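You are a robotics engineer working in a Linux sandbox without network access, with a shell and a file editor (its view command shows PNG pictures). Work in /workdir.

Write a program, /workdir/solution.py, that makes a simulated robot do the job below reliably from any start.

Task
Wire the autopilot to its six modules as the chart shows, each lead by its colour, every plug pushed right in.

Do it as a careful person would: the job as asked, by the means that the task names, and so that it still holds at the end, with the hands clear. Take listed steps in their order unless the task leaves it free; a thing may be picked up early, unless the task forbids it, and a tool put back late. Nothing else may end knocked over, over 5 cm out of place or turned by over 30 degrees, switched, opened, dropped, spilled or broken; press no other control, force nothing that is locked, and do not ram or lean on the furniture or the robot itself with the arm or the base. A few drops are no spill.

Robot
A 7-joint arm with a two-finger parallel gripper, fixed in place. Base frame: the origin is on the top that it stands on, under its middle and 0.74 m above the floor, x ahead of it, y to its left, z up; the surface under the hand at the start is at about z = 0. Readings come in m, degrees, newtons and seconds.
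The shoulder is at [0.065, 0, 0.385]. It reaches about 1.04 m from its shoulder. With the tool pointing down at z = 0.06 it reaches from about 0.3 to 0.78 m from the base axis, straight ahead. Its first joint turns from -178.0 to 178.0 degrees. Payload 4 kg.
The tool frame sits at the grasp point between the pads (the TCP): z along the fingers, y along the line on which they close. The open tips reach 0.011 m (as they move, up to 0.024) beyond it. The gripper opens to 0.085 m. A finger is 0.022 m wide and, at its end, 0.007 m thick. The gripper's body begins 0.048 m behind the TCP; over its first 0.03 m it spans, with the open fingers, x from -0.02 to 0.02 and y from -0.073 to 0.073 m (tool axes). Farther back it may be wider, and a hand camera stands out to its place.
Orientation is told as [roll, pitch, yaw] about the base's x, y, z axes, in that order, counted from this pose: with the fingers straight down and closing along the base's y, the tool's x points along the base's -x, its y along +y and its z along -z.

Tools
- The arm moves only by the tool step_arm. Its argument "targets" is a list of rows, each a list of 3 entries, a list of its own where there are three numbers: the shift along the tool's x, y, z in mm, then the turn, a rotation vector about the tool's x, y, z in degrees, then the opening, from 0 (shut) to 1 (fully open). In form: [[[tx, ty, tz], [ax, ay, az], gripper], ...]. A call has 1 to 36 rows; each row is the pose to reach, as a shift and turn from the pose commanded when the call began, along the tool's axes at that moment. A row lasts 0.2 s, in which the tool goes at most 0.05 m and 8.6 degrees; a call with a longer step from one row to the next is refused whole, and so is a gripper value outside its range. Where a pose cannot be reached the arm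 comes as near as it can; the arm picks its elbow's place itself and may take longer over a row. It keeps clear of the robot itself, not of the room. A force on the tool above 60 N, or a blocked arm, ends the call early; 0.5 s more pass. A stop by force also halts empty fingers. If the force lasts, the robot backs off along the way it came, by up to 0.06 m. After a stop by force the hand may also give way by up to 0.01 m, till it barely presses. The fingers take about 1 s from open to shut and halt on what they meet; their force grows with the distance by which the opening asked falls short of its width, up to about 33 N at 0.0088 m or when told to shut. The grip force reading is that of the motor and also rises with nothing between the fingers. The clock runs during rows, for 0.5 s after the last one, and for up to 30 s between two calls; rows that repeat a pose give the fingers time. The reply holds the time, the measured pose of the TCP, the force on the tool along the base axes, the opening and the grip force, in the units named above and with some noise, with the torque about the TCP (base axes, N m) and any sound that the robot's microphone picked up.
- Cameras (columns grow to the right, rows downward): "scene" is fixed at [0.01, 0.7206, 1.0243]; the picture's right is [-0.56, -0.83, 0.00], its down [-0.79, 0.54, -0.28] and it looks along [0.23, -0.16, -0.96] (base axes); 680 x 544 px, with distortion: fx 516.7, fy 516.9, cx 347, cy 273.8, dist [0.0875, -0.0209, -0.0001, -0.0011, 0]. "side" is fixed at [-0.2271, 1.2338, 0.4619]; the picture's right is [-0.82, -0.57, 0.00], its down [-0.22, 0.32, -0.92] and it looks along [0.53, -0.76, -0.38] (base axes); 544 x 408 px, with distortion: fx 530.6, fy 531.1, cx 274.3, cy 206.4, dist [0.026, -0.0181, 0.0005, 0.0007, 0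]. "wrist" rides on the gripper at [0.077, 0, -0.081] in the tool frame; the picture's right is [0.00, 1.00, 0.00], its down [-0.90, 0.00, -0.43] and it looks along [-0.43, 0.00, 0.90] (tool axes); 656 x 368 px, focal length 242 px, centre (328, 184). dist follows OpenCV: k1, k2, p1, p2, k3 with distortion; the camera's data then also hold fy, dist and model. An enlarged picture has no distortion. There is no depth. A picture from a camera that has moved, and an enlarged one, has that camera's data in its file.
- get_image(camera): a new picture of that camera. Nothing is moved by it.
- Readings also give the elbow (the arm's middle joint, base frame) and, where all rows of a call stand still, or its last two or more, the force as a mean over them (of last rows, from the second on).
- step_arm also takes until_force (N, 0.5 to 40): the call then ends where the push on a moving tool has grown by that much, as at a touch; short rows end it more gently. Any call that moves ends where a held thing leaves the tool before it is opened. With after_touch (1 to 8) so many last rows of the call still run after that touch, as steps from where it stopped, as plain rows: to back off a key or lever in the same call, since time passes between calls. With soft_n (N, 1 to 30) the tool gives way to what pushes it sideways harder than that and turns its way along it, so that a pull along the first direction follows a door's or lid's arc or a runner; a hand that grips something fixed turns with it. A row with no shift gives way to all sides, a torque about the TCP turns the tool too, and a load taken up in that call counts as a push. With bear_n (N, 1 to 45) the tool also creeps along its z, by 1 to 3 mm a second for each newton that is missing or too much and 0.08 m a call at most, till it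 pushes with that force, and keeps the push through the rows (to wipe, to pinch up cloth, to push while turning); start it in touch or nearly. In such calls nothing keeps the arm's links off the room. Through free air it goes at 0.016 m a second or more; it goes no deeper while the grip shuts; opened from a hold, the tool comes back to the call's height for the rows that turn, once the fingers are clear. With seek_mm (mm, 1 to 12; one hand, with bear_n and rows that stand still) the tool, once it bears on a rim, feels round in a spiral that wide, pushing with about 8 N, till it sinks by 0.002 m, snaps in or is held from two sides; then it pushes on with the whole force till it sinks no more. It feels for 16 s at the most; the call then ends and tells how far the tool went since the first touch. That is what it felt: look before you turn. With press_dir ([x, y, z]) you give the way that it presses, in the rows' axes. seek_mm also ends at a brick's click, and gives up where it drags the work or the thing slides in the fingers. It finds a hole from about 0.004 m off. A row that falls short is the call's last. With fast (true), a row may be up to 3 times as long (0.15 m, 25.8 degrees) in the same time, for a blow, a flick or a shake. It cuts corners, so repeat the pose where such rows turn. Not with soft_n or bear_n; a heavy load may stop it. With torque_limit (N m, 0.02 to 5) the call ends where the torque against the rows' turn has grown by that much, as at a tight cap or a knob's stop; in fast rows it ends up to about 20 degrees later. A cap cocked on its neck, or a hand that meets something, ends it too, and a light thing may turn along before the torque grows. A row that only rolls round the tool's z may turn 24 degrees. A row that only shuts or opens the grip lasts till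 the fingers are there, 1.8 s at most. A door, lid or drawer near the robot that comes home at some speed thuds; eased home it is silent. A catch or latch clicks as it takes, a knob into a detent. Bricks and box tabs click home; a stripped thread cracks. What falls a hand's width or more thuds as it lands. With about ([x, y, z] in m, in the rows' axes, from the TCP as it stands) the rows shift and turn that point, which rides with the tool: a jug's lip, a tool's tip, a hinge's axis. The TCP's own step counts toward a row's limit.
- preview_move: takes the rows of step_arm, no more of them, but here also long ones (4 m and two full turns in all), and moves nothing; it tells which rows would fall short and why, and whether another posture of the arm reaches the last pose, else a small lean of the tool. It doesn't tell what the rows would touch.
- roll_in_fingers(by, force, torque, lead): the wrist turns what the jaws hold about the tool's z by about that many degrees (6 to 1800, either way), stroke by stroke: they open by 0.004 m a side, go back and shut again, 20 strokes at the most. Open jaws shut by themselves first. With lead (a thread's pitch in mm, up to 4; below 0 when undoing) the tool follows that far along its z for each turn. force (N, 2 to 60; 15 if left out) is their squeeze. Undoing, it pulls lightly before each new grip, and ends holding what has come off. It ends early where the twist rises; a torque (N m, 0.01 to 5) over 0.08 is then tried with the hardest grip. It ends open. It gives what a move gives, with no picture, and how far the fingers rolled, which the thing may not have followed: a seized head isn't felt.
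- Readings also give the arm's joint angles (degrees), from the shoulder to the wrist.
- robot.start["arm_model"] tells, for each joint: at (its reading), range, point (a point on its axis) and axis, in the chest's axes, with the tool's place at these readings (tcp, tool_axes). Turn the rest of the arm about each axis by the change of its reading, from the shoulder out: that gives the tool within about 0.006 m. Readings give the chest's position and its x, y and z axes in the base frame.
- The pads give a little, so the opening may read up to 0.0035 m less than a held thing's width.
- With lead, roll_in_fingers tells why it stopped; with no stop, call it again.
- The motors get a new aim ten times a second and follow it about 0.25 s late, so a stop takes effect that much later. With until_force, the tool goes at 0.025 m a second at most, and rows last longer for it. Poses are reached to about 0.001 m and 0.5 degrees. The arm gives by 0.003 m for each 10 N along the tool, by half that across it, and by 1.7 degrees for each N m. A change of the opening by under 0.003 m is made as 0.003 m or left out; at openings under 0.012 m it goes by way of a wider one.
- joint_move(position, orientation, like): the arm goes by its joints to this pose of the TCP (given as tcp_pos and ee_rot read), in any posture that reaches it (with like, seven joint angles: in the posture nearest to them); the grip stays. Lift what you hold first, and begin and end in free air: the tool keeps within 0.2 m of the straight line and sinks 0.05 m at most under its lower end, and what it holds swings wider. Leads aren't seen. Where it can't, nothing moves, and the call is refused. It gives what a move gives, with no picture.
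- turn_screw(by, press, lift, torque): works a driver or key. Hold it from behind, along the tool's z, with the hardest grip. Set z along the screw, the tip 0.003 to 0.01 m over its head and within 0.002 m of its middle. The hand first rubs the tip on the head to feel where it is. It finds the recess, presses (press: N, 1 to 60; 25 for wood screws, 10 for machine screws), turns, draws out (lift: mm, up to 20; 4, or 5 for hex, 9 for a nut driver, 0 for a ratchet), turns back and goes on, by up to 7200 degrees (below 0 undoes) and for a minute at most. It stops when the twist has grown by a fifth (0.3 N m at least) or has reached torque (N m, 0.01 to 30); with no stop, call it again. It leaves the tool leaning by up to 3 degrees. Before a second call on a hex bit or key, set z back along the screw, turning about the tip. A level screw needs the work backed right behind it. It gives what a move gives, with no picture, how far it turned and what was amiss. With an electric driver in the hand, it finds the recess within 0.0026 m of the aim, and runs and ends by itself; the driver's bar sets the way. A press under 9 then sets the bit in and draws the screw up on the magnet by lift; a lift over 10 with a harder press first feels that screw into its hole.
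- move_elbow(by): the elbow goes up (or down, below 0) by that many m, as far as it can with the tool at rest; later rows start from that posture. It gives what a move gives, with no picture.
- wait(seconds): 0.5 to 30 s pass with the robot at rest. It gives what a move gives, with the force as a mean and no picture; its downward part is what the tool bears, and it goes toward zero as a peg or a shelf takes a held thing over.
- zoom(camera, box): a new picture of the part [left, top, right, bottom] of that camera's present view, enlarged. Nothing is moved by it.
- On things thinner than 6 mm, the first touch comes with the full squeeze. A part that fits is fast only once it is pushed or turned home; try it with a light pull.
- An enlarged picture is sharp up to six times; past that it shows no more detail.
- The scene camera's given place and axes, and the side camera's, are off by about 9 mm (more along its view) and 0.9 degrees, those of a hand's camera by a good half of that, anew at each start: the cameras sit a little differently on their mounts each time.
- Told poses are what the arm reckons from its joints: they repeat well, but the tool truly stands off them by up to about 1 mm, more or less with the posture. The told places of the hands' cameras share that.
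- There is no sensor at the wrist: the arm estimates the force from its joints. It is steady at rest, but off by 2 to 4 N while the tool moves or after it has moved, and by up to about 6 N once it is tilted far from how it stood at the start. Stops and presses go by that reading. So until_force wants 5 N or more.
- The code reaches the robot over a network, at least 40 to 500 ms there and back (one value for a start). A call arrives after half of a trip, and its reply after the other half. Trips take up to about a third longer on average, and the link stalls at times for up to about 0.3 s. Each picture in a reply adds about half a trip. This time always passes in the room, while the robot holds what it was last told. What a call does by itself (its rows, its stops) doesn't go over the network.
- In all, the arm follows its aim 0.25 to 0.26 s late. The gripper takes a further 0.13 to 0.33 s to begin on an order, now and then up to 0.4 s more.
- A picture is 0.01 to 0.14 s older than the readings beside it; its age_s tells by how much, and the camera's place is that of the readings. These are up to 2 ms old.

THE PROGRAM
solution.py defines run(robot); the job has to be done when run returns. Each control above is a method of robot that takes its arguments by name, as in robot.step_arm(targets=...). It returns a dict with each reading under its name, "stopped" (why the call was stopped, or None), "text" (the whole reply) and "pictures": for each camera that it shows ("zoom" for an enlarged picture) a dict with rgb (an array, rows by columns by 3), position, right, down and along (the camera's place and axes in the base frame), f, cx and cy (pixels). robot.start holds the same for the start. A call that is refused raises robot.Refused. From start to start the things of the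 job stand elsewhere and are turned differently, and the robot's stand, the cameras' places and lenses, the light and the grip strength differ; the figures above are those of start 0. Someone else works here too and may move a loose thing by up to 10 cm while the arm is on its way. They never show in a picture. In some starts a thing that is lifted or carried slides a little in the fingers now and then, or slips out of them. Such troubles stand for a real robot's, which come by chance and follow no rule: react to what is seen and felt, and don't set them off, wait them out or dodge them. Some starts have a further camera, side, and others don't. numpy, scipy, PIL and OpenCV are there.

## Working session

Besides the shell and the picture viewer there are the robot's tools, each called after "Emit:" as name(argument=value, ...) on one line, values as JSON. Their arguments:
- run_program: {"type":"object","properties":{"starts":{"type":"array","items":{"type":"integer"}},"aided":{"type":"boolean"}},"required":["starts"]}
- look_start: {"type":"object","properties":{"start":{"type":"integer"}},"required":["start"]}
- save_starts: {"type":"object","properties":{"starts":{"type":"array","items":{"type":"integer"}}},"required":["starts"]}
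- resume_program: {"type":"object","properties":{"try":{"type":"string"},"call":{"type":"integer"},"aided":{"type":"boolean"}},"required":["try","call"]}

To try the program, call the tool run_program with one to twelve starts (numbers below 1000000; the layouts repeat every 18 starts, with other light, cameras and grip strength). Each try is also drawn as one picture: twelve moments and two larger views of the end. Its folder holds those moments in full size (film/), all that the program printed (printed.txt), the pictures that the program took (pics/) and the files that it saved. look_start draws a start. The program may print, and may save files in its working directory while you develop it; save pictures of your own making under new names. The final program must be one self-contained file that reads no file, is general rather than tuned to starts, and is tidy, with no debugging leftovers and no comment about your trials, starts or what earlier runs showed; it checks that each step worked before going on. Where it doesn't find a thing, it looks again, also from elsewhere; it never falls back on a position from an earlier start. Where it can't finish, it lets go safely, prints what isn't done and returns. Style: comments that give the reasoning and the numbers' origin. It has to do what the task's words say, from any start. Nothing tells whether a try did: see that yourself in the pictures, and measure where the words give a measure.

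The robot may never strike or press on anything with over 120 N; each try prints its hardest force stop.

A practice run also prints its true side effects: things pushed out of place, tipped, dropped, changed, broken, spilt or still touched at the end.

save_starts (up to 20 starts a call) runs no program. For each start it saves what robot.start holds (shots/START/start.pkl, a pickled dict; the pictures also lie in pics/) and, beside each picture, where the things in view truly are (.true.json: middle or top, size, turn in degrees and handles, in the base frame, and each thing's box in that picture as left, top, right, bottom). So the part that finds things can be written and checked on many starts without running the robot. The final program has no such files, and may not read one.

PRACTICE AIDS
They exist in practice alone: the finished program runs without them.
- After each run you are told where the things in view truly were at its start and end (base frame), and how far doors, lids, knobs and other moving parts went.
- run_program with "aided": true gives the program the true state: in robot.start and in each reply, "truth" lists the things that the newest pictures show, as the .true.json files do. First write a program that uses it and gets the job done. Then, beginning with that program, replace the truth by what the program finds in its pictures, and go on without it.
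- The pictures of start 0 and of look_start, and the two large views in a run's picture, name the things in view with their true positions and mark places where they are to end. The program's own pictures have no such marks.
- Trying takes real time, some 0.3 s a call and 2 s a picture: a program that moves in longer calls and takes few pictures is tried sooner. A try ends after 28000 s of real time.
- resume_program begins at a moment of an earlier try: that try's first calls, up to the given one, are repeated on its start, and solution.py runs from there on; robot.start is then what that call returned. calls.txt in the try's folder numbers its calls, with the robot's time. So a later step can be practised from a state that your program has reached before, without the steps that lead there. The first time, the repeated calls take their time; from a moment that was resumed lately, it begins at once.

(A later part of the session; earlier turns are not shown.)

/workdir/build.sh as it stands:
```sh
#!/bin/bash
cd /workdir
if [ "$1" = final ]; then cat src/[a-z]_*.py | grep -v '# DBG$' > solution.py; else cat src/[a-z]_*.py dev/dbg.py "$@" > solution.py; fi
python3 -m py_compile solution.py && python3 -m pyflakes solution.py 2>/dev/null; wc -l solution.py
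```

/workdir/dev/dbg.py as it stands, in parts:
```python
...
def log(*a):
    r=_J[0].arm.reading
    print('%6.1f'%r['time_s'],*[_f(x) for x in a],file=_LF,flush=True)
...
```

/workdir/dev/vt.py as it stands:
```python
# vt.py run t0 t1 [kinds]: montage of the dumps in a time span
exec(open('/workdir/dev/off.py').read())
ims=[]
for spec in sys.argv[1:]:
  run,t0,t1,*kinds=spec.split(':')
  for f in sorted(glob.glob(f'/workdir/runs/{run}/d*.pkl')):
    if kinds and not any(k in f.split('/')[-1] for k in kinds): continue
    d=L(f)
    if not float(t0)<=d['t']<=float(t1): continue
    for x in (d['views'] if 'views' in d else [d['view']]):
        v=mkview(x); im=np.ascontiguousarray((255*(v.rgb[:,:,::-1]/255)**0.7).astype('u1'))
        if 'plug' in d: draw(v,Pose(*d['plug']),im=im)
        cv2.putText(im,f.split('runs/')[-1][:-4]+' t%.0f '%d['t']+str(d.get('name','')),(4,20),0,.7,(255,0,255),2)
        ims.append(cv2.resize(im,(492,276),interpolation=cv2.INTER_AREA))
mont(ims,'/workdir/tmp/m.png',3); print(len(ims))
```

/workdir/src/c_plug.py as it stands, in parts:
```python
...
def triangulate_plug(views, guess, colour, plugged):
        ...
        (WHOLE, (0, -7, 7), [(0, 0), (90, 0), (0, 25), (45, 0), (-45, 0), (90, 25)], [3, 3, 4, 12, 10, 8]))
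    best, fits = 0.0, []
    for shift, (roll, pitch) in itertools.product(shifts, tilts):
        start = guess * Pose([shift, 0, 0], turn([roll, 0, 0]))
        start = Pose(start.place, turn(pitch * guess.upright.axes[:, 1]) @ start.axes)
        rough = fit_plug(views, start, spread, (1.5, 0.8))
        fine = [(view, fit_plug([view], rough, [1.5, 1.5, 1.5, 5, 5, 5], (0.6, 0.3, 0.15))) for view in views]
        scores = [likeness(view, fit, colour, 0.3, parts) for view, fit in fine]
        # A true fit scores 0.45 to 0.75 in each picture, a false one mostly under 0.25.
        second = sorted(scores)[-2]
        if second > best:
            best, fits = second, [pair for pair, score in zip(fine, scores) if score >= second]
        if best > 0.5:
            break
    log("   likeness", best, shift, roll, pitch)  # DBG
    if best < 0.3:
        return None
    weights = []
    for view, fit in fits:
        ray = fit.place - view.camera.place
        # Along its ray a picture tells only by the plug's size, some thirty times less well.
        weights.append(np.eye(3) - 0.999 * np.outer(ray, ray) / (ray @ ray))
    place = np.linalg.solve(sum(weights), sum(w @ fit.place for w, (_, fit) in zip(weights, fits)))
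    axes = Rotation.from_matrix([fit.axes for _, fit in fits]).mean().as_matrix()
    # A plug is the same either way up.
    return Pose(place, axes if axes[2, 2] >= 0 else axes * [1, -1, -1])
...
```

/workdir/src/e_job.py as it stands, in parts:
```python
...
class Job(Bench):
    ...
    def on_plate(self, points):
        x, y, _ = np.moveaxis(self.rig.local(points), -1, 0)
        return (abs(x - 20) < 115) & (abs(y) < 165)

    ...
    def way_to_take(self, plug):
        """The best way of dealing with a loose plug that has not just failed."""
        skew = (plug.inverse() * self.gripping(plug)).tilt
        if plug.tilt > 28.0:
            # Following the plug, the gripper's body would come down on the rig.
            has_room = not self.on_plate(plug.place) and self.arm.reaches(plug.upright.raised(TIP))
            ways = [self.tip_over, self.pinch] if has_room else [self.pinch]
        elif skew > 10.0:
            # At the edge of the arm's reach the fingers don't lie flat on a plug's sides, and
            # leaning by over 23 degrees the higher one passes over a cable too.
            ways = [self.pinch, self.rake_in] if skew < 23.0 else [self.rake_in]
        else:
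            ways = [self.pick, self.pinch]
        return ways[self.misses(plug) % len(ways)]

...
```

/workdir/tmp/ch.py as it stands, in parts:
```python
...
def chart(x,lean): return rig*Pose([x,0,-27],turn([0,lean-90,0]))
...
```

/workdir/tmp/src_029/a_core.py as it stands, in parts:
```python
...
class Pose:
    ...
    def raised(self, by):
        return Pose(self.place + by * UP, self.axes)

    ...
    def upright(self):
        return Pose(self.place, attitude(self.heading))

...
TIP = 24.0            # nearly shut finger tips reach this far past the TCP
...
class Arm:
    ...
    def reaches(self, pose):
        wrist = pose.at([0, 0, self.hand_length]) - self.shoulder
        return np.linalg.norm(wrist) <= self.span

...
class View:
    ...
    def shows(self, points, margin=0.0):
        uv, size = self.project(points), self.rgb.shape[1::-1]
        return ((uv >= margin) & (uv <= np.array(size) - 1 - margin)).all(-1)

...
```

```bash
cd /workdir && python3 - <<'E'
p='src/c_plug.py'; s=open(p).read()
s=s.replace("        # A true fit scores 0.45 to 0.75 in each picture, a false one mostly under 0.25.\n","")
s=s.replace("    if best < 0.3:\n        return None\n","    # A true fit scores 0.45 to 0.75 in each picture, less where cables cross a seated plug.\n    # A loose one taken back to front or with the wrong side up scores up to 0.4.\n    if best < (0.3 if plugged else 0.42):\n        return None\n")
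open(p,'w').write(s)
p='src/e_job.py'; s=open(p).read()
old=s[s.index('        if plug.tilt > 28.0:'):s.index('            ways = [self.tip_over')]
new='''        on_plate = self.on_plate(plug.place)
        if plug.tilt > (28.0 if on_plate else 40.0):
            # Following the plug, the gripper's knuckles would come down on the modules.
            has_room = not on_plate and self.arm.reaches(plug.upright.raised(TIP))
'''
s=s.replace(old,new)
open(p,'w').write(s)
E
sed -n 60,170p src/b_rig.py; cat src/d_chart.py; sed -n 278,290p src/e_job.py
```

```text
            seen = np.max([cv2.blur(colour_map(view.sample(level), name), (box, box)) for view in views], 0)
            maps[name, z] = cv2.dilate(seen, np.ones((int(2 * stray / cell) | 1,) * 2))
    tried = []
    for heading in headings:
        axes, score = attitude(heading), 1.0
        for _, group in looks:
            corners = np.rint(np.array([look[1:] for look in group]) @ axes.T / cell).astype(int) + rim
            score = score * np.mean([maps[name, z][j:j + inner, i:i + inner]
                                     for (name, _, _, z), (i, j, _) in zip(group, corners)], 0)
        j, i = np.unravel_index(score.argmax(), score.shape)
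        place = [middle[0] + steps[i + rim], middle[1] + steps[j + rim], SOCKET_HEIGHT]
        tried.append((Pose(place, axes), max(float(score[j, i]), 0.0) ** (1 / len(looks))))
    return max(tried, key=lambda t: t[1])


def find_socket(view, socket, radius):
    """The pixel of a socket's middle, by matching its face seen square on, or None.

    The socket may be `radius` mm off on the table.
    """
    sight = socket.local(view.camera.place)
    if -sight[0] < 0.25 * np.linalg.norm(sight) or not view.shows(socket.place):
        return None
    cell = 0.2
    # A pale bezel round a grey chamfer of 11.7 x 6.2 mm and a black hole of 10.3 x 4.8 mm.
    xs, ys = np.arange(-35, 36) * cell, np.arange(-27, 28) * cell

    def box(width, height):
        return np.outer(ramp(height / 2 - np.abs(ys), -cell / 2, cell / 2),
                        ramp(width / 2 - np.abs(xs), -cell / 2, cell / 2))

    pattern = (1 - 0.45 * box(11.7, 6.2) - 0.55 * box(10.3, 4.8)).astype(np.float32)
    face = Pose(socket.place, socket.axes[:, [1, 2, 0]])
    # Seen steeply, a small shift on the table is a large one up or down the face.
    n, m = int(radius / cell), int(radius / cell * max(1.0, -sight[2] / sight[0]))
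    seen = view.sample(grid(face, np.arange(-35 - n, 36 + n) * cell,
                            np.arange(-27 - m, 28 + m) * cell)).mean(2)
    match = cv2.matchTemplate(seen, cv2.GaussianBlur(pattern, (0, 0), 1.0), cv2.TM_CCOEFF_NORMED)
    j, i = np.unravel_index(match.argmax(), match.shape)
    if match[j, i] < 0.92 or not (0 < i < 2 * n and 0 < j < 2 * m):
        return None

    def summit(a, b, c):
        return 0.5 * (a - c) / min(a - 2 * b + c, -1e-9)

    found = face.at([(i - n + summit(*match[j, i - 1:i + 2])) * cell,
                     (j - m + summit(*match[j - 1:j + 2, i])) * cell, 0])
    return view.project(found) if view.shows(found, 8) else None


def sightings(view, rig, radius):
    found = {name: find_socket(view, rig * socket, radius) for name, socket in SOCKETS.items()}
    return {name: pixel for name, pixel in found.items() if pixel is not None}


def misfit(view, points, pixels):
    """How far, in mm, points lie off the rays of their pixels."""
    return ((view.project(points) - pixels) / view.focal * view.camera.local(points)[:, 2:]).ravel()


SEAM = vec(-11.0, 0.0, -12.0)   # where the shut fingers meet, on the camera's side


def find_seam(view, hand):
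    """The pixel of SEAM, or None: the black pads make a stripe 1.5 mm wide between grey fingers."""
    face = hand * Pose(SEAM, np.eye(3)[:, [1, 2, 0]])
    across = view.sample(grid(face, np.arange(-52, 53) * 0.1, np.arange(-3, 4))).mean((0, 2))
    pattern = (np.abs(np.arange(-22, 23)) > 7).astype(np.float32)
    match = cv2.matchTemplate(across[None], pattern[None], cv2.TM_CCOEFF_NORMED)[0]
    return view.project(face.at([0.1 * (match.argmax() - 30), 0, 0])) if match.max() > 0.8 else None


def adjust(shots, rig, error, height=None, seam=None):
    """Fit the rig's pose and the camera's mount to sockets seen from several poses.

    Each picture may be shifted a little, as the arm truly stands off its told pose.
    `height` is the sockets' as felt; `seam` is a picture, the seam's place and its pixel.
    """
    def residuals(x):
        pose = Pose(x[6:9], attitude(x[9]))
        # Each term is divided by its expected error; the mount's is from the robot's data.
        out = [x[:3] / [4.0, 4.0, 8.0], x[3:6] / 0.6, (x[6:10] - guess) / [30, 30, 10, 5], x[10:] / 0.3]
        if height is not None:
            out.append([(x[8] - height) / 0.2])
        if seam is not None:
            out.append(misfit(seam[0].mount(x[:6]), seam[1][None], seam[2])[:1] / 0.07)
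        for k, (view, seen) in enumerate(shots):
            points = pose.at([SOCKETS[name].place for name in seen]) + x[10 + 3 * k:13 + 3 * k]
            out.append(misfit(view.mount(x[:6]), points, np.array(list(seen.values()))) / 0.15)
        return np.concatenate(out)

    guess = vec(*rig.place, rig.heading)
    fit = least_squares(residuals, np.r_[error, guess, np.zeros(3 * len(shots))], loss="soft_l1")
    return Pose(fit.x[6:9], attitude(fit.x[9])), fit.x[:6]


def readjust(shots, rig):
    """Fit only the rig's place on the table to sockets seen with a known mount."""
    def moved(x):
        return Pose(rig.place + vec(x[0], x[1], 0.0), attitude(rig.heading + x[2]))

    def residuals(x):
        return np.concatenate([x / [10, 10, 1]] + [
            misfit(view, moved(x).at([SOCKETS[name].place for name in seen]),
                   np.array(list(seen.values()))) / 0.3 for view, seen in shots])

    return moved(least_squares(residuals, np.zeros(3), loss="soft_l1").x)


# ------------------------------------------------------------------ the chart

# The sheet leans back behind the autopilot. Its frame: x up along it, y to the left.
CHART_FOOT = vec(174.0, 0.0, TABLE_Z)
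CHART_LEAN, CHART_HALF_WIDTH, CHART_TOP = 27.0, 212.0, 245.0
# The drawing shows the rig from above, each module as a box of its own colour, and a
# 13 mm square in a lead's colour at each socket. Places are measured on the sheet.
CHART_BOXES = {"blue": (113, 155), "teal": (54, 157), "red": (170, -156), "green": (112, -157)}
CHART_SQUARES = {name: (206, 79 - 32.1 * k) for k, name in enumerate(PORTS)}
CHART_SQUARES.update({"GPS": (177, 119), "MODEM": (119, 120), "RANGE": (60, 122),
                      "RECEIVER": (162, -122), "ESC": (104, -123), "CAMERA": (45, -124)})
LEADS = ["red", "yellow", "green", "blue", "purple", "white"]


def chart_sheet(foot):
    return foot * Pose([0, 0, 0], turn([0, CHART_LEAN - 90, 0]))


# The drawing alone could pass for the rig; the rig with the chart behind it can't be mistaken.
SCENE_LOOKS = RIG_LOOKS + [(22, [(name, *CHART_FOOT + chart_sheet(Pose([6, 0, 0], np.eye(3))).at([x, y, 0]))
                                 for name, (x, y) in CHART_BOXES.items()])]


def find_chart(view, rig):
    """Where the chart's foot stands, by the best match of its coloured boxes."""
    maps = {name: cv2.GaussianBlur(colour_map(view.rgb, name), (0, 0), 1.0) for name in CHART_BOXES}
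    foot = rig.shifted(*CHART_FOOT)
    for step, count, degrees in ((10.0, 11, 4.0), (2.0, 5, 1.0)):
        shifts = grid(foot, *[step * np.arange(-count, count + 1)] * 2).reshape(-1, 1, 3)
        tried = []
        for heading in foot.heading + degrees * np.arange(-4, 5):
            sheet = chart_sheet(Pose([0, 0, 0], attitude(heading)))
            score = 0.0
            for name, (x, y) in CHART_BOXES.items():
                box = grid(sheet.shifted(x, y), np.linspace(-17, 17, 5), np.linspace(-25, 25, 6))
                score = score + view.sample(shifts + box.reshape(-1, 3), maps[name]).mean(1)
            tried.append((score.max(), Pose(shifts[score.argmax(), 0], attitude(heading))))
        foot = max(tried, key=lambda t: t[0])[1]
    return foot


def read_chart(view, foot):
    """The colour that belongs in each socket, or None if the chart can't be made out."""
    window, wiring = np.arange(-3, 4), {}
    for name, (x, y) in CHART_SQUARES.items():
        square = view.sample(grid(chart_sheet(foot).shifted(x, y), window, window))
        votes = {colour: colour_map(square, colour).mean() for colour in LEADS}
        wiring[name] = max(votes, key=votes.get)
    # A misplaced sample would fall on the pale paper, and white would come up twice.
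    once_each = all(sorted(wiring[name] for name in ends) == sorted(LEADS) for ends in (PORTS, MODULES))
    return wiring if once_each else None
        return plug

    def locate(self, colour, count):
        for hint in self.hints(colour, count):
            plug = self.measure(colour, hint)
            if plug is not None and not any(self.begun(name, plug) for name in self.seated):
                return plug
        raise Trouble("no loose %s plug is to be seen" % colour)

    # ---- taking and leaving a plug

    def grounded(self, hand, width, ground):
        """A hand pose, drawn back so that no finger tip at that width is under the ground."""
```

```bash
cd /workdir && python3 - <<'E'
p='src/a_core.py'; s=open(p).read()
doc='''"""Wire the autopilot to its six modules as the chart shows.

The wrist camera finds the rig, is calibrated on its sockets and reads the chart. Each
lead is then taken by one plug, draped over the plate and pushed into its port till the
latch clicks; its other plug follows into the module. Last, every plug is measured in its
socket, and any that stands out is put in again. A step that fails raises Trouble; the
lead is then laid down, and rig and plug are looked for anew.

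Lengths are in millimetres and angles in degrees, in the base frame unless told otherwise.
"""
'''
if not s.startswith('"""'): open(p,'w').write(doc+s)
E
./build.sh; awk 'length>112 && !/# DBG$/ {print FILENAME": "FNR": "length}' src/*.py
```

```text
1424 solution.py
src/b_rig.py: 42: 116
src/e_job.py: 351: 117
src/e_job.py: 408: 116
src/e_job.py: 428: 113
```

Emit:
run_program(starts=[126,124,125,116,123,113])

```text
start 126: the program ran to its end; ended at 699 s after 354 calls; force stops 0; side effects: none; picture: runs/041_start126/film.png
truly, at the start (base frame, m): red signal lead middle [0.272, 0.828, 0.011]; red plug middle [0.391, 0.833, 0.014], turned 92.0 degrees; red plug middle [0.152, 0.825, 0.014], turned 92.0 degrees; yellow signal lead middle [0.291, 0.294, 0.011]; yellow plug middle [0.41, 0.298, 0.014], turned 92.0 degrees; yellow plug middle [0.171, 0.29, 0.014], turned 92.0 degrees; blue signal lead middle [0.275, 0.723, 0.011]; blue plug middle [0.395, 0.728, 0.014], turned 92.0 degrees; blue plug middle [0.156, 0.72, 0.014], turned 92.0 degrees; green signal lead middle [0.294, 0.189, 0.011]; green plug middle [0.414, 0.193, 0.014], turned 92.0 degrees; green plug middle [0.175, 0.185, 0.014], turned 92.0 degrees; white signal lead middle [0.292, 0.242, 0.011]; white plug middle [0.412, 0.246, 0.014], turned 92.0 degrees; white plug middle [0.173, 0.238, 0.014], turned 92.0 degrees; purple signal lead middle [0.274, 0.776, 0.011]
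truly, at the end (base frame, m): red signal lead middle [0.282, 0.56, 0.027]; red plug middle [0.362, 0.585, 0.031], turned 91.0 degrees; red plug middle [0.27, 0.62, 0.031], turned 2.0 degrees; yellow signal lead middle [0.304, 0.494, 0.025]; yellow plug middle [0.363, 0.555, 0.031], turned 94.0 degrees; yellow plug middle [0.333, 0.4, 0.031], turned -178.0 degrees; blue signal lead middle [0.262, 0.49, 0.023]; blue plug middle [0.223, 0.396, 0.031], turned 2.0 degrees; blue plug middle [0.364, 0.526, 0.031], turned -87.0 degrees; green signal lead middle [0.264, 0.524, 0.025]; green plug middle [0.365, 0.498, 0.031], turned 93.0 degrees; green plug middle [0.215, 0.618, 0.031], turned 2.0 degrees; white signal lead middle [0.307, 0.521, 0.026]; white plug middle [0.366, 0.469, 0.031], turned 92.0 degrees; white plug middle [0.325, 0.622, 0.031], turned 2.0 degrees; purple signal lead middle [0.286, 0.461, 0.027]
TELEM: the plug lies awkwardly, so it is laid afresh first
All twelve plugs are home.

start 124: the program ran to its end; ended at 745 s after 378 calls; force stops 0; side effects: none; picture: runs/041_start124/film.png
truly, at the start (base frame, m): red signal lead middle [0.3, 0.82, 0.011]; red plug middle [0.419, 0.82, 0.014], turned 90.0 degrees; red plug middle [0.18, 0.82, 0.014], turned 90.0 degrees; yellow signal lead middle [0.3, 0.285, 0.011]; yellow plug middle [0.419, 0.285, 0.014], turned 90.0 degrees; yellow plug middle [0.18, 0.285, 0.014], turned 90.0 degrees; blue signal lead middle [0.3, 0.715, 0.011]; blue plug middle [0.419, 0.715, 0.014], turned 90.0 degrees; blue plug middle [0.18, 0.715, 0.014], turned 90.0 degrees; green signal lead middle [0.3, 0.18, 0.011]; green plug middle [0.419, 0.18, 0.014], turned 90.0 degrees; green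 plug middle [0.18, 0.18, 0.014], turned 90.0 degrees; white signal lead middle [0.3, 0.233, 0.011]; white plug middle [0.419, 0.233, 0.014], turned 90.0 degrees; white plug middle [0.18, 0.233, 0.014], turned 90.0 degrees; purple signal lead middle [0.3, 0.767, 0.011]
truly, at the end (base frame, m): red signal lead middle [0.302, 0.551, 0.029]; red plug middle [0.381, 0.573, 0.031], turned 91.0 degrees; red plug middle [0.291, 0.612, 0.031], turned -1.0 degrees; yellow signal lead middle [0.32, 0.485, 0.025]; yellow plug middle [0.381, 0.545, 0.031], turned 91.0 degrees; yellow plug middle [0.346, 0.39, 0.031], turned -179.0 degrees; blue signal lead middle [0.278, 0.482, 0.023]; blue plug middle [0.236, 0.39, 0.031], turned 1.0 degrees; blue plug middle [0.381, 0.515, 0.031], turned -90.0 degrees; green signal lead middle [0.281, 0.516, 0.024]; green plug middle [0.381, 0.487, 0.031], turned 91.0 degrees; green plug middle [0.236, 0.612, 0.031], turned 0.0 degrees; white signal lead middle [0.322, 0.513, 0.025]; white plug middle [0.381, 0.458, 0.031], turned 86.0 degrees; white plug middle [0.346, 0.612, 0.031], turned -3.0 degrees; purple signal lead middle [0.3, 0.452, 0.027]
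TELEM: the fingers did not close on the cable
TELEM: the plug lies awkwardly, so it is laid afresh first
All twelve plugs are home.

start 125: the program ran to its end; ended at 682 s after 345 calls; force stops 0; side effects: none; picture: runs/041_start125/film.png
truly, at the start (base frame, m): red signal lead middle [0.3, 0.82, 0.011]; red plug middle [0.42, 0.82, 0.014], turned 90.0 degrees; red plug middle [0.18, 0.82, 0.014], turned 90.0 degrees; yellow signal lead middle [0.3, 0.285, 0.011]; yellow plug middle [0.42, 0.285, 0.014], turned 90.0 degrees; yellow plug middle [0.18, 0.285, 0.014], turned 90.0 degrees; blue signal lead middle [0.3, 0.714, 0.011]; blue plug middle [0.42, 0.715, 0.014], turned 90.0 degrees; blue plug middle [0.18, 0.715, 0.014], turned 90.0 degrees; green signal lead middle [0.3, 0.179, 0.011]; green plug middle [0.42, 0.18, 0.014], turned 90.0 degrees; green plug middle [0.18, 0.18, 0.014], turned 90.0 degrees; white signal lead middle [0.3, 0.232, 0.011]; white plug middle [0.42, 0.233, 0.014], turned 90.0 degrees; white plug middle [0.18, 0.233, 0.014], turned 90.0 degrees; purple signal lead middle [0.3, 0.767, 0.011]
truly, at the end (base frame, m): red signal lead middle [0.301, 0.55, 0.028]; red plug middle [0.381, 0.573, 0.031], turned 90.0 degrees; red plug middle [0.291, 0.612, 0.031], turned 0.0 degrees; yellow signal lead middle [0.321, 0.484, 0.025]; yellow plug middle [0.381, 0.543, 0.031], turned 92.0 degrees; yellow plug middle [0.346, 0.389, 0.031], turned -180.0 degrees; blue signal lead middle [0.279, 0.481, 0.023]; blue plug middle [0.236, 0.389, 0.031], turned 0.0 degrees; blue plug middle [0.382, 0.515, 0.031], turned -90.0 degrees; green signal lead middle [0.281, 0.515, 0.025]; green plug middle [0.381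, 0.485, 0.031], turned 90.0 degrees; green plug middle [0.236, 0.611, 0.031], turned 0.0 degrees; white signal lead middle [0.324, 0.512, 0.026]; white plug middle [0.381, 0.457, 0.031], turned 85.0 degrees; white plug middle [0.346, 0.612, 0.031], turned 0.0 degrees; purple signal lead middle [0.301, 0.452, 0.026]
TELEM: the plug lies awkwardly, so it is laid afresh first
All twelve plugs are home.

start 116: the program ran to its end; ended at 749 s after 412 calls; force stops 0; side effects: none; picture: runs/041_start116/film.png
truly, at the start (base frame, m): red signal lead middle [0.305, 0.041, 0.011]; red plug middle [0.389, 0.126, 0.014], turned 135.0 degrees; red plug middle [0.22, -0.043, 0.014], turned 135.0 degrees; yellow signal lead middle [0.683, -0.337, 0.011]; yellow plug middle [0.767, -0.253, 0.014], turned 135.0 degrees; yellow plug middle [0.598, -0.422, 0.014], turned 135.0 degrees; blue signal lead middle [0.379, -0.033, 0.011]; blue plug middle [0.464, 0.052, 0.014], turned 135.0 degrees; blue plug middle [0.294, -0.117, 0.014], turned 135.0 degrees; green signal lead middle [0.757, -0.412, 0.011]; green plug middle [0.842, -0.327, 0.014], turned 135.0 degrees; green plug middle [0.672, -0.496, 0.014], turned 135.0 degrees; white signal lead middle [0.72, -0.374, 0.011]; white plug middle [0.804, -0.29, 0.014], turned 135.0 degrees; white plug middle [0.635, -0.458, 0.014], turned 135.0 degrees; purple signal lead middle [0.342, 0.004, 0.011]
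truly, at the end (base frame, m): red signal lead middle [0.495, -0.149, 0.028]; red plug middle [0.537, -0.076, 0.031], turned 135.0 degrees; red plug middle [0.446, -0.113, 0.031], turned 45.0 degrees; yellow signal lead middle [0.557, -0.181, 0.024]; yellow plug middle [0.642, -0.232, 0.031], turned 45.0 degrees; yellow plug middle [0.558, -0.097, 0.031], turned -44.0 degrees; blue signal lead middle [0.529, -0.214, 0.023]; blue plug middle [0.578, -0.117, 0.031], turned 135.0 degrees; blue plug middle [0.564, -0.31, 0.031], turned -134.0 degrees; green signal lead middle [0.504, -0.186, 0.025]; green plug middle [0.598, -0.138, 0.031], turned 135.0 degrees; green plug middle [0.407, -0.152, 0.031], turned 45.0 degrees; white signal lead middle [0.542, -0.162, 0.025]; white plug middle [0.485, -0.074, 0.031], turned -135.0 degrees; white plug middle [0.619, -0.159, 0.031], turned -46.0 degrees; purple signal lead middle [0.565, -0.219, 0.027]
I2C: the plug lies awkwardly, so it is laid afresh first
RANGE: the plug lies awkwardly, so it is laid afresh first
RANGE: the plug lies awkwardly, so it is laid afresh first
RANGE: there is no room for the fingers beside the plug
RANGE: the plug lies awkwardly, so it is laid afresh first
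All twelve plugs are home.

start 123: the program ran to its end; ended at 1017 s after 515 calls; force stops 0; side effects: none; picture: runs/041_start123/film.png
truly, at the start (base frame, m): red signal lead middle [0.72, 0.414, 0.011]; red plug middle [0.808, 0.333, 0.014], turned 47.0 degrees; red plug middle [0.632, 0.495, 0.014], turned 47.0 degrees; yellow signal lead middle [0.357, 0.021, 0.011]; yellow plug middle [0.445, -0.06, 0.014], turned 47.0 degrees; yellow plug middle [0.269, 0.103, 0.014], turned 47.0 degrees; blue signal lead middle [0.648, 0.337, 0.011]; blue plug middle [0.737, 0.256, 0.014], turned 47.0 degrees; blue plug middle [0.561, 0.418, 0.014], turned 47.0 degrees; green signal lead middle [0.285, -0.056, 0.011]; green plug middle [0.373, -0.137, 0.014], turned 47.0 degrees; green plug middle [0.198, 0.025, 0.014], turned 47.0 degrees; white signal lead middle [0.321, -0.017, 0.011]; white plug middle [0.409, -0.098, 0.014], turned 47.0 degrees; white plug middle [0.234, 0.064, 0.014], turned 47.0 degrees; purple signal lead middle [0.684, 0.375, 0.011]
truly, at the end (base frame, m): red signal lead middle [0.539, 0.218, 0.031]; red plug middle [0.572, 0.268, 0.031], turned -44.0 degrees; red plug middle [0.612, 0.178, 0.031], turned 47.0 degrees; yellow signal lead middle [0.508, 0.154, 0.024]; yellow plug middle [0.592, 0.156, 0.031], turned 48.0 degrees; yellow plug middle [0.461, 0.067, 0.031], turned 137.0 degrees; blue signal lead middle [0.474, 0.181, 0.023]; blue plug middle [0.572, 0.135, 0.031], turned 47.0 degrees; blue plug middle [0.38, 0.142, 0.031], turned 137.0 degrees; green signal lead middle [0.499, 0.204, 0.025]; green plug middle [0.553, 0.114, 0.031], turned 47.0 degrees; green plug middle [0.532, 0.305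, 0.031], turned -44.0 degrees; white signal lead middle [0.528, 0.172, 0.026]; white plug middle [0.533, 0.093, 0.031], turned 46.0 degrees; white plug middle [0.612, 0.23, 0.031], turned -43.0 degrees; purple signal lead middle [0.469, 0.145, 0.027]
TELEM: the plug lies awkwardly, so it is laid afresh first
TELEM: the plug lies awkwardly, so it is laid afresh first
TELEM: the plug lies awkwardly, so it is laid afresh first
TELEM: the plug lies awkwardly, so it is laid afresh first
MODEM: the plug lies awkwardly, so it is laid afresh first
MODEM: the plug lies awkwardly, so it is laid afresh first
MODEM: the plug lies awkwardly, so it is laid afresh first
MODEM: the plug lies awkwardly, so it is laid afresh first
MODEM: the plug lies awkwardly, so it is laid afresh first
MODEM: the plug lies awkwardly, so it is laid afresh first
All twelve plugs are home.

start 113: the program ran to its end; ended at 675 s after 344 calls; force stops 0; side effects: none; picture: runs/041_start113/film.png
truly, at the start (base frame, m): red signal lead middle [0.3, 0.77, 0.011]; red plug middle [0.419, 0.77, 0.014], turned 90.0 degrees; red plug middle [0.18, 0.77, 0.014], turned 90.0 degrees; yellow signal lead middle [0.3, 0.235, 0.011]; yellow plug middle [0.419, 0.235, 0.014], turned 90.0 degrees; yellow plug middle [0.18, 0.235, 0.014], turned 90.0 degrees; blue signal lead middle [0.3, 0.665, 0.011]; blue plug middle [0.419, 0.665, 0.014], turned 90.0 degrees; blue plug middle [0.18, 0.665, 0.014], turned 90.0 degrees; green signal lead middle [0.3, 0.13, 0.011]; green plug middle [0.419, 0.13, 0.014], turned 90.0 degrees; green plug middle [0.18, 0.13, 0.014], turned 90.0 degrees; white signal lead middle [0.3, 0.183, 0.011]; white plug middle [0.419, 0.183, 0.014], turned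 90.0 degrees; white plug middle [0.18, 0.183, 0.014], turned 90.0 degrees; purple signal lead middle [0.3, 0.717, 0.011]
truly, at the end (base frame, m): red signal lead middle [0.3, 0.501, 0.027]; red plug middle [0.381, 0.523, 0.031], turned 90.0 degrees; red plug middle [0.291, 0.562, 0.031], turned -1.0 degrees; yellow signal lead middle [0.32, 0.435, 0.025]; yellow plug middle [0.381, 0.493, 0.031], turned 92.0 degrees; yellow plug middle [0.346, 0.339, 0.031], turned -180.0 degrees; blue signal lead middle [0.278, 0.431, 0.023]; blue plug middle [0.236, 0.339, 0.031], turned 1.0 degrees; blue plug middle [0.381, 0.465, 0.031], turned -90.0 degrees; green signal lead middle [0.281, 0.466, 0.025]; green plug middle [0.381, 0.436, 0.031], turned 90.0 degrees; green plug middle [0.236, 0.562, 0.031], turned 0.0 degrees; white signal lead middle [0.324, 0.461, 0.026]; white plug middle [0.381, 0.407, 0.031], turned 89.0 degrees; white plug middle [0.346, 0.562, 0.031], turned 0.0 degrees; purple signal lead middle [0.301, 0.403, 0.027]
TELEM: the plug lies awkwardly, so it is laid afresh first
All twelve plugs are home.
```

```bash
cd /workdir && cat > dev/rolls.py <<'E'
import sys,re,glob,numpy as np
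from scipy.spatial.transform import Rotation as R
for spec in sys.argv[1:]:
    run,col=spec.split(':')
    for f in sorted(glob.glob(f'/workdir/runs/{run}/log.txt')):
        print('==',f.split('/')[-2]); cur=None
        for l in open(f):
            if 'inspect' in l: break
            m=re.search(r' plug (\w+) \[(.*)\]',l)
            if m:
                cur=m.group(1)
                if cur!=col: continue
                v=np.array(m.group(2).split(),float); y,p,r=R.from_rotvec(v[3:],degrees=True).as_euler('ZYX',degrees=True)
                print(l[:7],'plug at',v[:3],'head %.0f pitch %.0f roll %.0f'%(y,p,r))
            elif cur==col and re.search('grip|held|TROUBLE|push',l): print('    ',l.rstrip()[:150])
E
python3 dev/rolls.py 041_start116:green 041_start123:red 041_start124:red; python3 dev/vt.py 041_start116:0:2000:trouble 041_start123:0:2000:trouble
```

```text
== 041_start116
 120.8  plug at [-116.5 -320.3  -17.7] head 180 pitch 0 roll 0
      127.3 grip 2.10 lean 11.00 [ 21.9  -0.8 -21.2 -10.5  -1.2   0.2] [-1.4  1.5  4.3]
      141.2 TROUBLE I2C the plug lies awkwardly, so it is laid afresh first
 167.6  plug at [-132.6   57.1  -16.9] head 76 pitch -0 roll 0
      174.9 grip 14.10 lean 0.23 [  4.8  -0.  -20.3   0.2  -0.3   0.1] [ 0.4 -0.4 -0.7]
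      186.7 held w 14.10 [  4.8  -0.  -20.3   0.2  -0.3   0. ] -> [  4.6  -0.  -20.4   0.2  -0.3   0. ] 0.63
      195.6 push I2C seek -4.50 True [ 7.4 -0.1 -0.8 -0.8  1.  -0. ] [-9.2 -0.2  0.3] 14.10
 207.0  plug at [-111.    71.1  -13.8] head 124 pitch 6 roll -90
      227.2 TROUBLE RANGE the plug lies awkwardly, so it is laid afresh first
 242.6  plug at [-109.8   71.9  -13.1] head 126 pitch 6 roll -79
      248.9 grip 2.10 lean 0.00 [ 21.9   0.4 -23.8 -78.4   5.1   4.2] [-0.9  0.9  4.5]
      248.9 TROUBLE RANGE the plug lies awkwardly, so it is laid afresh first
 271.1  plug at [-129.6   69.7  -13.5] head 146 pitch 6 roll 32
      278.3 TROUBLE RANGE there is no room for the fingers beside the plug
 300.6  plug at [-129.5   69.3  -13.5] head 146 pitch 6 roll 32
      306.7 grip 2.10 lean 0.00 [ 21.8  -0.5 -23.5  32.    5.7  -1.3] [-0.   1.   4.9]
      306.7 TROUBLE RANGE the plug lies awkwardly, so it is laid afresh first
 328.2  plug at [-129.    73.8  -15.1] head 152 pitch 7 roll 4
      334.8 grip 14.10 lean 7.91 [  4.8  -0.2 -19.8  -0.2  -0.1  -0.1] [-0.1  0.3 -0.6]
      338.6 held w 14.10 [  4.8  -0.  -19.8  -0.2  -0.1   0. ] -> [  4.6  -0.  -19.8  -0.2   2.9  -0. ] 0.64
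      346.5 push RANGE seek -4.50 True [ 7.1 -0.4  0.1  0.5 -0.3 -0.6] [-8.5  0.3 -1.1] 14.10
 674.2  plug at [-64.8 108.4   0. ] head 90 pitch -0 roll 1
== 041_start123
 369.0  plug at [115.4 318.9 -17.4] head 0 pitch 0 roll -0
      376.3 grip 2.00 lean 15.50 [ 22.5   0.  -25.4 -14.6   5.6  -0.1] [-1.6 -0.8  3.7]
      394.0 TROUBLE TELEM the plug lies awkwardly, so it is laid afresh first
 477.5  plug at [-68.4 -15.   -5.5] head -170 pitch 5 roll 73
      483.6 grip 1.50 lean 0.00 [ 21.6  -0.1 -20.4  73.5   4.3  -3.3] [-1.2  0.8  0.7]
      505.8 TROUBLE TELEM the plug lies awkwardly, so it is laid afresh first
 530.0  plug at [-205.5   49.7  -23.2] head -168 pitch -0 roll -76
      535.8 TROUBLE TELEM the plug lies awkwardly, so it is laid afresh first
 552.5  plug at [-209.6   60.6  -24.4] head -177 pitch -0 roll -66
      558.7 grip 0.90 lean 0.00 [ 21.7   0.3 -18.6 -66.1  -0.4   0. ] [0.3 0.5 0.3]
      571.1 TROUBLE TELEM the plug lies awkwardly, so it is laid afresh first
 596.1  plug at [-93.1 -10.8  -8. ] head -135 pitch -9 roll -0
      602.1 grip 14.10 lean 8.84 [  4.5  -0.1 -22.1   0.1   0.1  -0.2] [-0.2  0.5 -0.1]
      615.8 held w 14.10 [  4.5  -0.  -22.1   0.1   0.1   0. ] -> [  4.    0.  -22.1   1.6   0.1  -0. ] 0.66
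      623.0 push TELEM seek -4.50 True [ 7.   0.4  0.2 -0.7 -0.6  0.6] [-8.3 -0.6  1.7] 14.10
 655.7  plug at [-95.7 -36.   -5.1] head 62 pitch -3 roll 83
      681.0 TROUBLE MODEM the plug lies awkwardly, so it is laid afresh first
 697.5  plug at [-105.4  -27.1   -8.9] head -125 pitch 9 roll -72
      703.9 grip 1.10 lean 0.00 [ 22.3  -0.  -22.7 -71.9   7.9   5.6] [ 0.2 -0.7  0.2]
      703.9 TROUBLE MODEM the plug lies awkwardly, so it is laid afresh first
 725.9  plug at [-124.   -15.9  -13.4] head -138 pitch 1 roll -69
      734.0 TROUBLE MODEM the plug lies awkwardly, so it is laid afresh first
 749.9  plug at [-126.4  -12.7  -13.4] head -139 pitch -0 roll -50
      759.5 grip 1.50 lean 0.00 [ 22.6  -0.  -23.8 -50.2  -0.5  -0.2] [-1.9 -4.2 13.1]
      759.5 TROUBLE MODEM the plug lies awkwardly, so it is laid afresh first
 781.3  plug at [-126.2  -17.6  -13.3] head -139 pitch 0 roll -50
      791.2 TROUBLE MODEM the plug lies awkwardly, so it is laid afresh first
 806.8  plug at [-127.   -15.3  -14.3] head -139 pitch -0 roll -45
      816.8 grip 1.50 lean 0.00 [ 22.5   0.7 -23.9 -45.4  -0.5  -0.2] [-3.  -4.3 12.7]
      816.8 TROUBLE MODEM the plug lies awkwardly, so it is laid afresh first
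 838.2  plug at [-129.1  -10.8  -13.6] head -143 pitch -0 roll -38
      848.9 grip 14.10 lean 38.03 [  4.4  -0.9 -26.9  -0.3   0.    0.1] [-1.4 -4.9  6.3]
      855.8 held w 14.30 [  4.4  -0.  -26.9  -0.3   0.    0. ] -> [  8.2   0.  -26.9  -1.8  -3.    0. ] 0.57
      864.4 push MODEM seek -4.50 True [ 9.3  1.  -3.1  1.   3.1  0.5] [-8.7  0.4  1.4] 14.10
== 041_start124
 387.1  plug at [-117.9  319.9  -16.6] head 180 pitch 0 roll -1
      395.2 grip 0.00 lean 20.50 [ 21.6   0.1 -22.1  19.7  -2.8  -0. ] [ 0.6 -2.8  7. ]
      395.2 TROUBLE TELEM the fingers did not close on the cable
 419.7  plug at [-121.4  329.9  -15.1] head -171 pitch -7 roll -18
      427.3 grip 1.60 lean 23.00 [ 21.5  -1.  -19.4   4.2 -13.2  -3.4] [-0.6 -4.2  5.4]
      441.3 TROUBLE TELEM the plug lies awkwardly, so it is laid afresh first
 469.1  plug at [-130.8  -64.3  -16.9] head -71 pitch 0 roll 0
      475.8 grip 14.10 lean 0.15 [  5.1   0.1 -20.1   0.1   0.1  -0.1] [1.2 0.5 3.3]
      488.0 held w 14.10 [  5.1   0.  -20.1   0.1   0.1   0. ] -> [  5.6  -0.  -20.1   0.1   3.1   0. ] 0.53
      498.6 push TELEM seek -4.50 True [ 7.1 -0.6  0.3 -0.2 -1.4  0.5] [-7.6 -0.7  3.4] 14.10
 510.5  plug at [-129.4  -11.   -13.4] head -128 pitch 4 roll 28
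      517.3 grip 14.10 lean 28.04 [  5.2   0.2 -23.6   0.1   0.1  -0.3] [-0.4  1.   4.7]
      524.6 held w 14.10 [  5.2   0.  -23.6   0.1   0.1   0. ] -> [  6.7   0.  -23.6  -1.4  -2.9  -0. ] 0.61
      539.7 push MODEM seek -4.50 False [ 2.4 -5.9  4.5  0.8 -4.4  0. ] [-2.6 -0.4  0.5] 14.10
      543.5 push MODEM rock -2.50 False [ 2.5 -6.4  3.2 -0.1 -2.2 -0.1] [-1.8 -0.6 -1. ] 14.10
      547.2 push MODEM rock -5.50 False [ 2.6 -6.2  3.5  0.4 -5.4 -0.2] [-3.  -1.1 -0.5] 14.10
      551.0 push MODEM rock 1.50 False [ 2.7 -6.3  3.7 -0.3  1.1  0. ] [-3.1 -1.4  1.1] 14.10
      555.0 push MODEM rock -8.50 False [ 2.9 -5.9  4.8  0.1 -8.3 -0.1] [-5.3  0.4  0.7] 14.10
      559.1 held w 14.10 [  6.7   0.  -23.6  -0.   -0.    0. ] -> [  6.2   0.  -23.7  -0.   -0.    0. ] 0.69
      569.2 push MODEM seek -7.00 True [ 8.4  0.  -0.7  1.2 -4.4  0.4] [-8.4  0.3  3.3] 14.10
15
```

View /workdir/tmp/m.png

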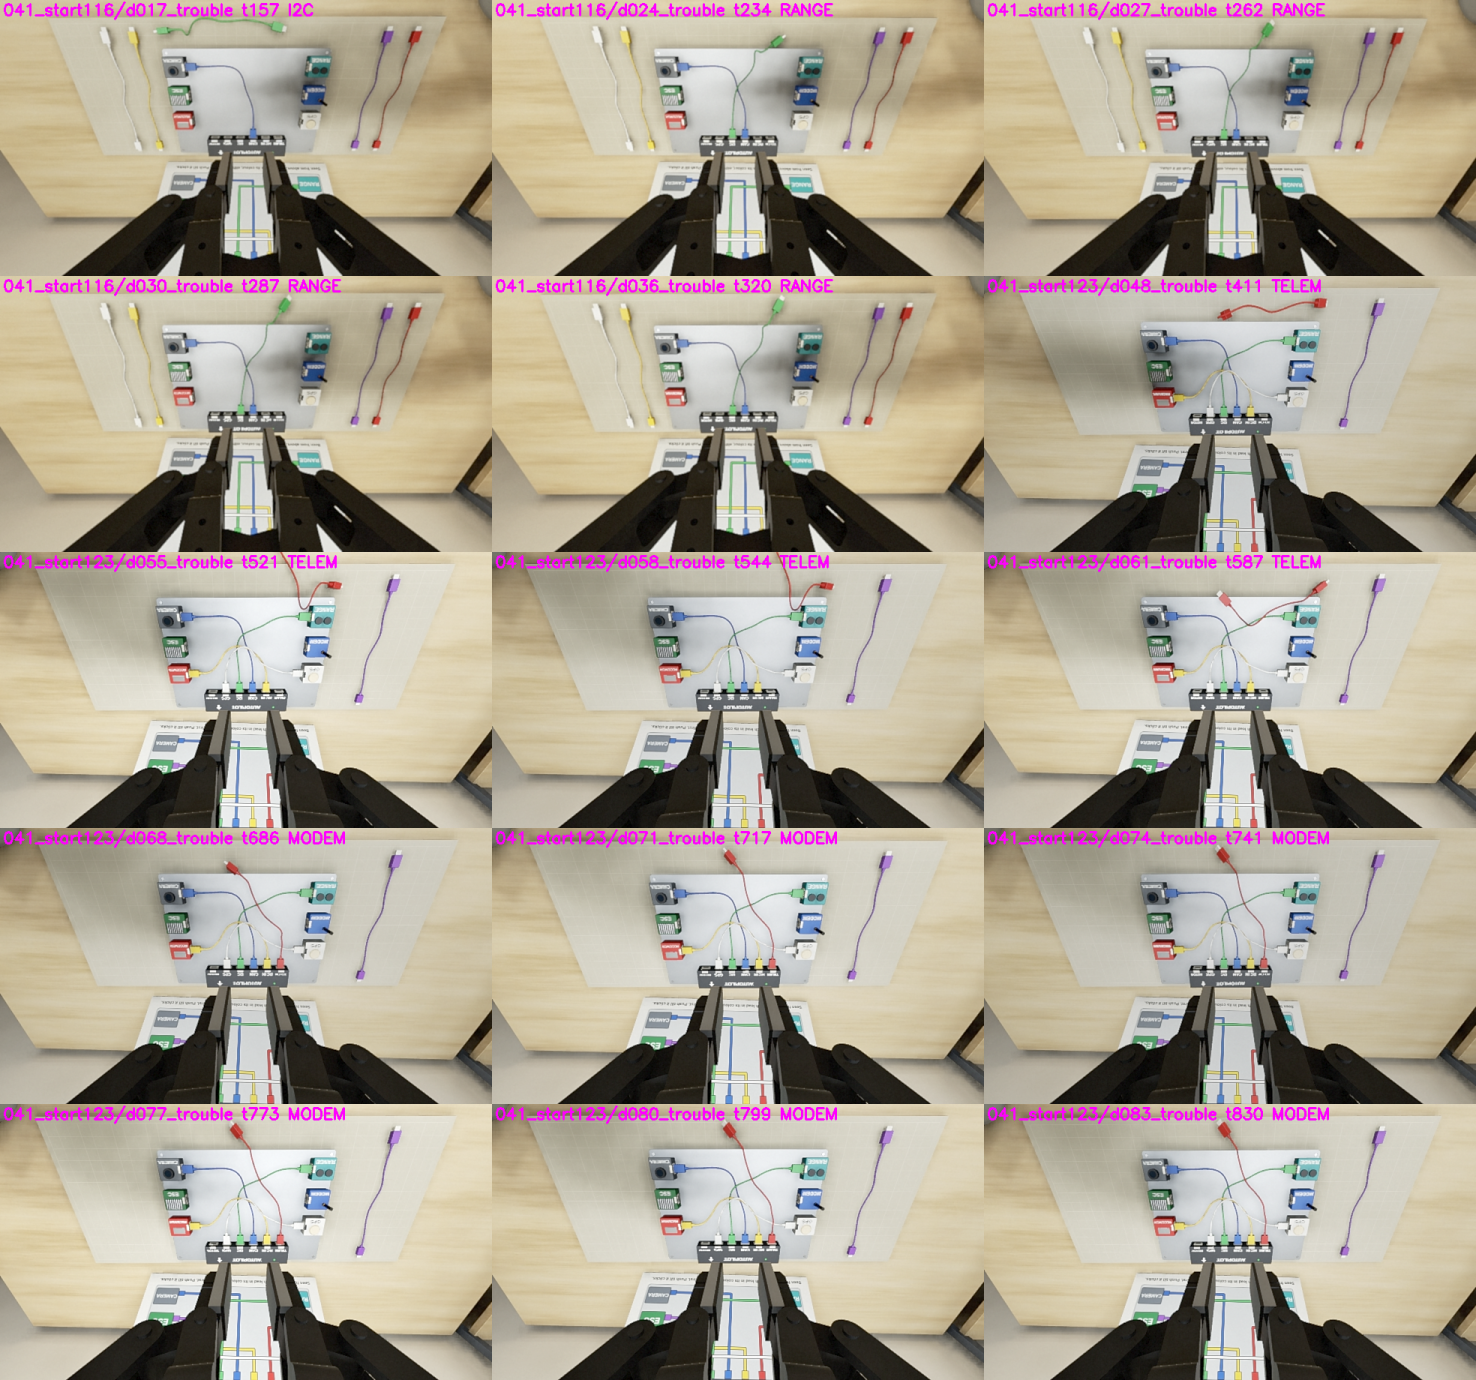

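```bash
cd /workdir && grep -E 'spot (red|purple)' runs/041_start123/log.txt | head -20 | cut -c1-200;  grep -E 'spot (red|purple)' runs/028_start105/log.txt | head -3| cut -c1-200; grep -E 'spot red' runs/028_start101/log.txt | head -3 | cut -c1-200; python3 dev/vt.py 041_start123:350:365:spot 041_start123:411:480:spot:plug
```

```text
 360.7 spot red 480 [[0.32, [114. 318. -17.  -9.  -4.  -3.]], [0.26, [-117.  317.  -16.   -1.  115.  132.]]]
 360.7 spot red 75.00 [[0.68, [116. 320. -17.  -2.   1.   1.]]]
 360.7 spot red 75.00 [[0.38, [-117.  318.  -16.    0. -126. -125.]]]
 415.9 spot red 130.00 [[0.37, [-110.   -8.  -15.   58.   84.   85.]]]
 466.9 spot red 480 [[0.42, [ -68.  -16.   -6.   13. -120. -132.]], [0.28, [-112.  166.  -15.   50.   90.  107.]]]
 466.9 spot red 75.00 [[0.63, [ -68.  -15.   -7.   13. -106. -138.]]]
 466.9 spot red 75.00 [[0.30, [-112.  167.  -15.   89.  -38.  -40.]]]
 526.4 spot red 130.00 [[0.51, [-202.   48.  -16.   16. -132. -115.]]]
 549.1 spot red 130.00 [[0.50, [-207.   61.  -16.    3. -143. -103.]]]
 592.9 spot red 130.00 [[0.51, [ -93.  -11.   -9.   -6.   -3. -135.]]]
 630.5 spot red 130.00 [[0.35, [-96. -37. -17.  -2.  -6.  68.]]]
 689.0 spot red 130.00 [[0.65, [-104.  -26.  -12.   63. -107.  -88.]]]
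 722.6 spot red 130.00 [[0.41, [-125.  -14.  -15.   37. -101. -101.]]]
 746.3 spot red 130.00 [[0.34, [-124.  -15.  -16.   36. -106. -101.]]]
 778.0 spot red 130.00 [[0.55, [-126.  -18.  -16.   -8.   12. -138.]]]
 803.6 spot red 130.00 [[0.61, [-127.  -15.  -16.  -11.   15. -139.]]]
 834.9 spot red 130.00 [[0.59, [-129.  -11.  -16.   -9.   15. -142.]]]
 875.4 spot purple 480 [[0.37, [114. 265. -17.  -2.  -1.  -0.]], [0.21, [-117.  265.  -17.   -4.   -1.  177.]]]
 875.4 spot purple 75.00 [[0.64, [115. 266. -17.   1.   1.   1.]]]
 875.4 spot purple 75.00 [[0.28, [-117.  266.  -17.   -6.   -1.  177.]]]
 370.9 spot red 480 [[0.34, [113. 319. -16. -10.  -4.  -3.]], [0.22, [-118.  320.  -17.   -6.   -4. -177.]]]
 370.9 spot red 75.00 [[0.69, [115. 321. -17.  -3.   0.  -0.]]]
 370.9 spot red 75.00 [[0.28, [-118.  319.  -16.    0. -126. -122.]]]
 405.6 spot red 480 [[0.48, [-121.  314.  -17.   -3.  -16. -178.]], [0.40, [110. 314. -16.  -5.   1.   1.]]]
 405.6 spot red 75.00 [[0.68, [-121.  314.  -17.   -1.   -5. -179.]]]
 405.6 spot red 75.00 [[0.70, [112. 315. -17.  -2.   0.  -0.]]]
12
```

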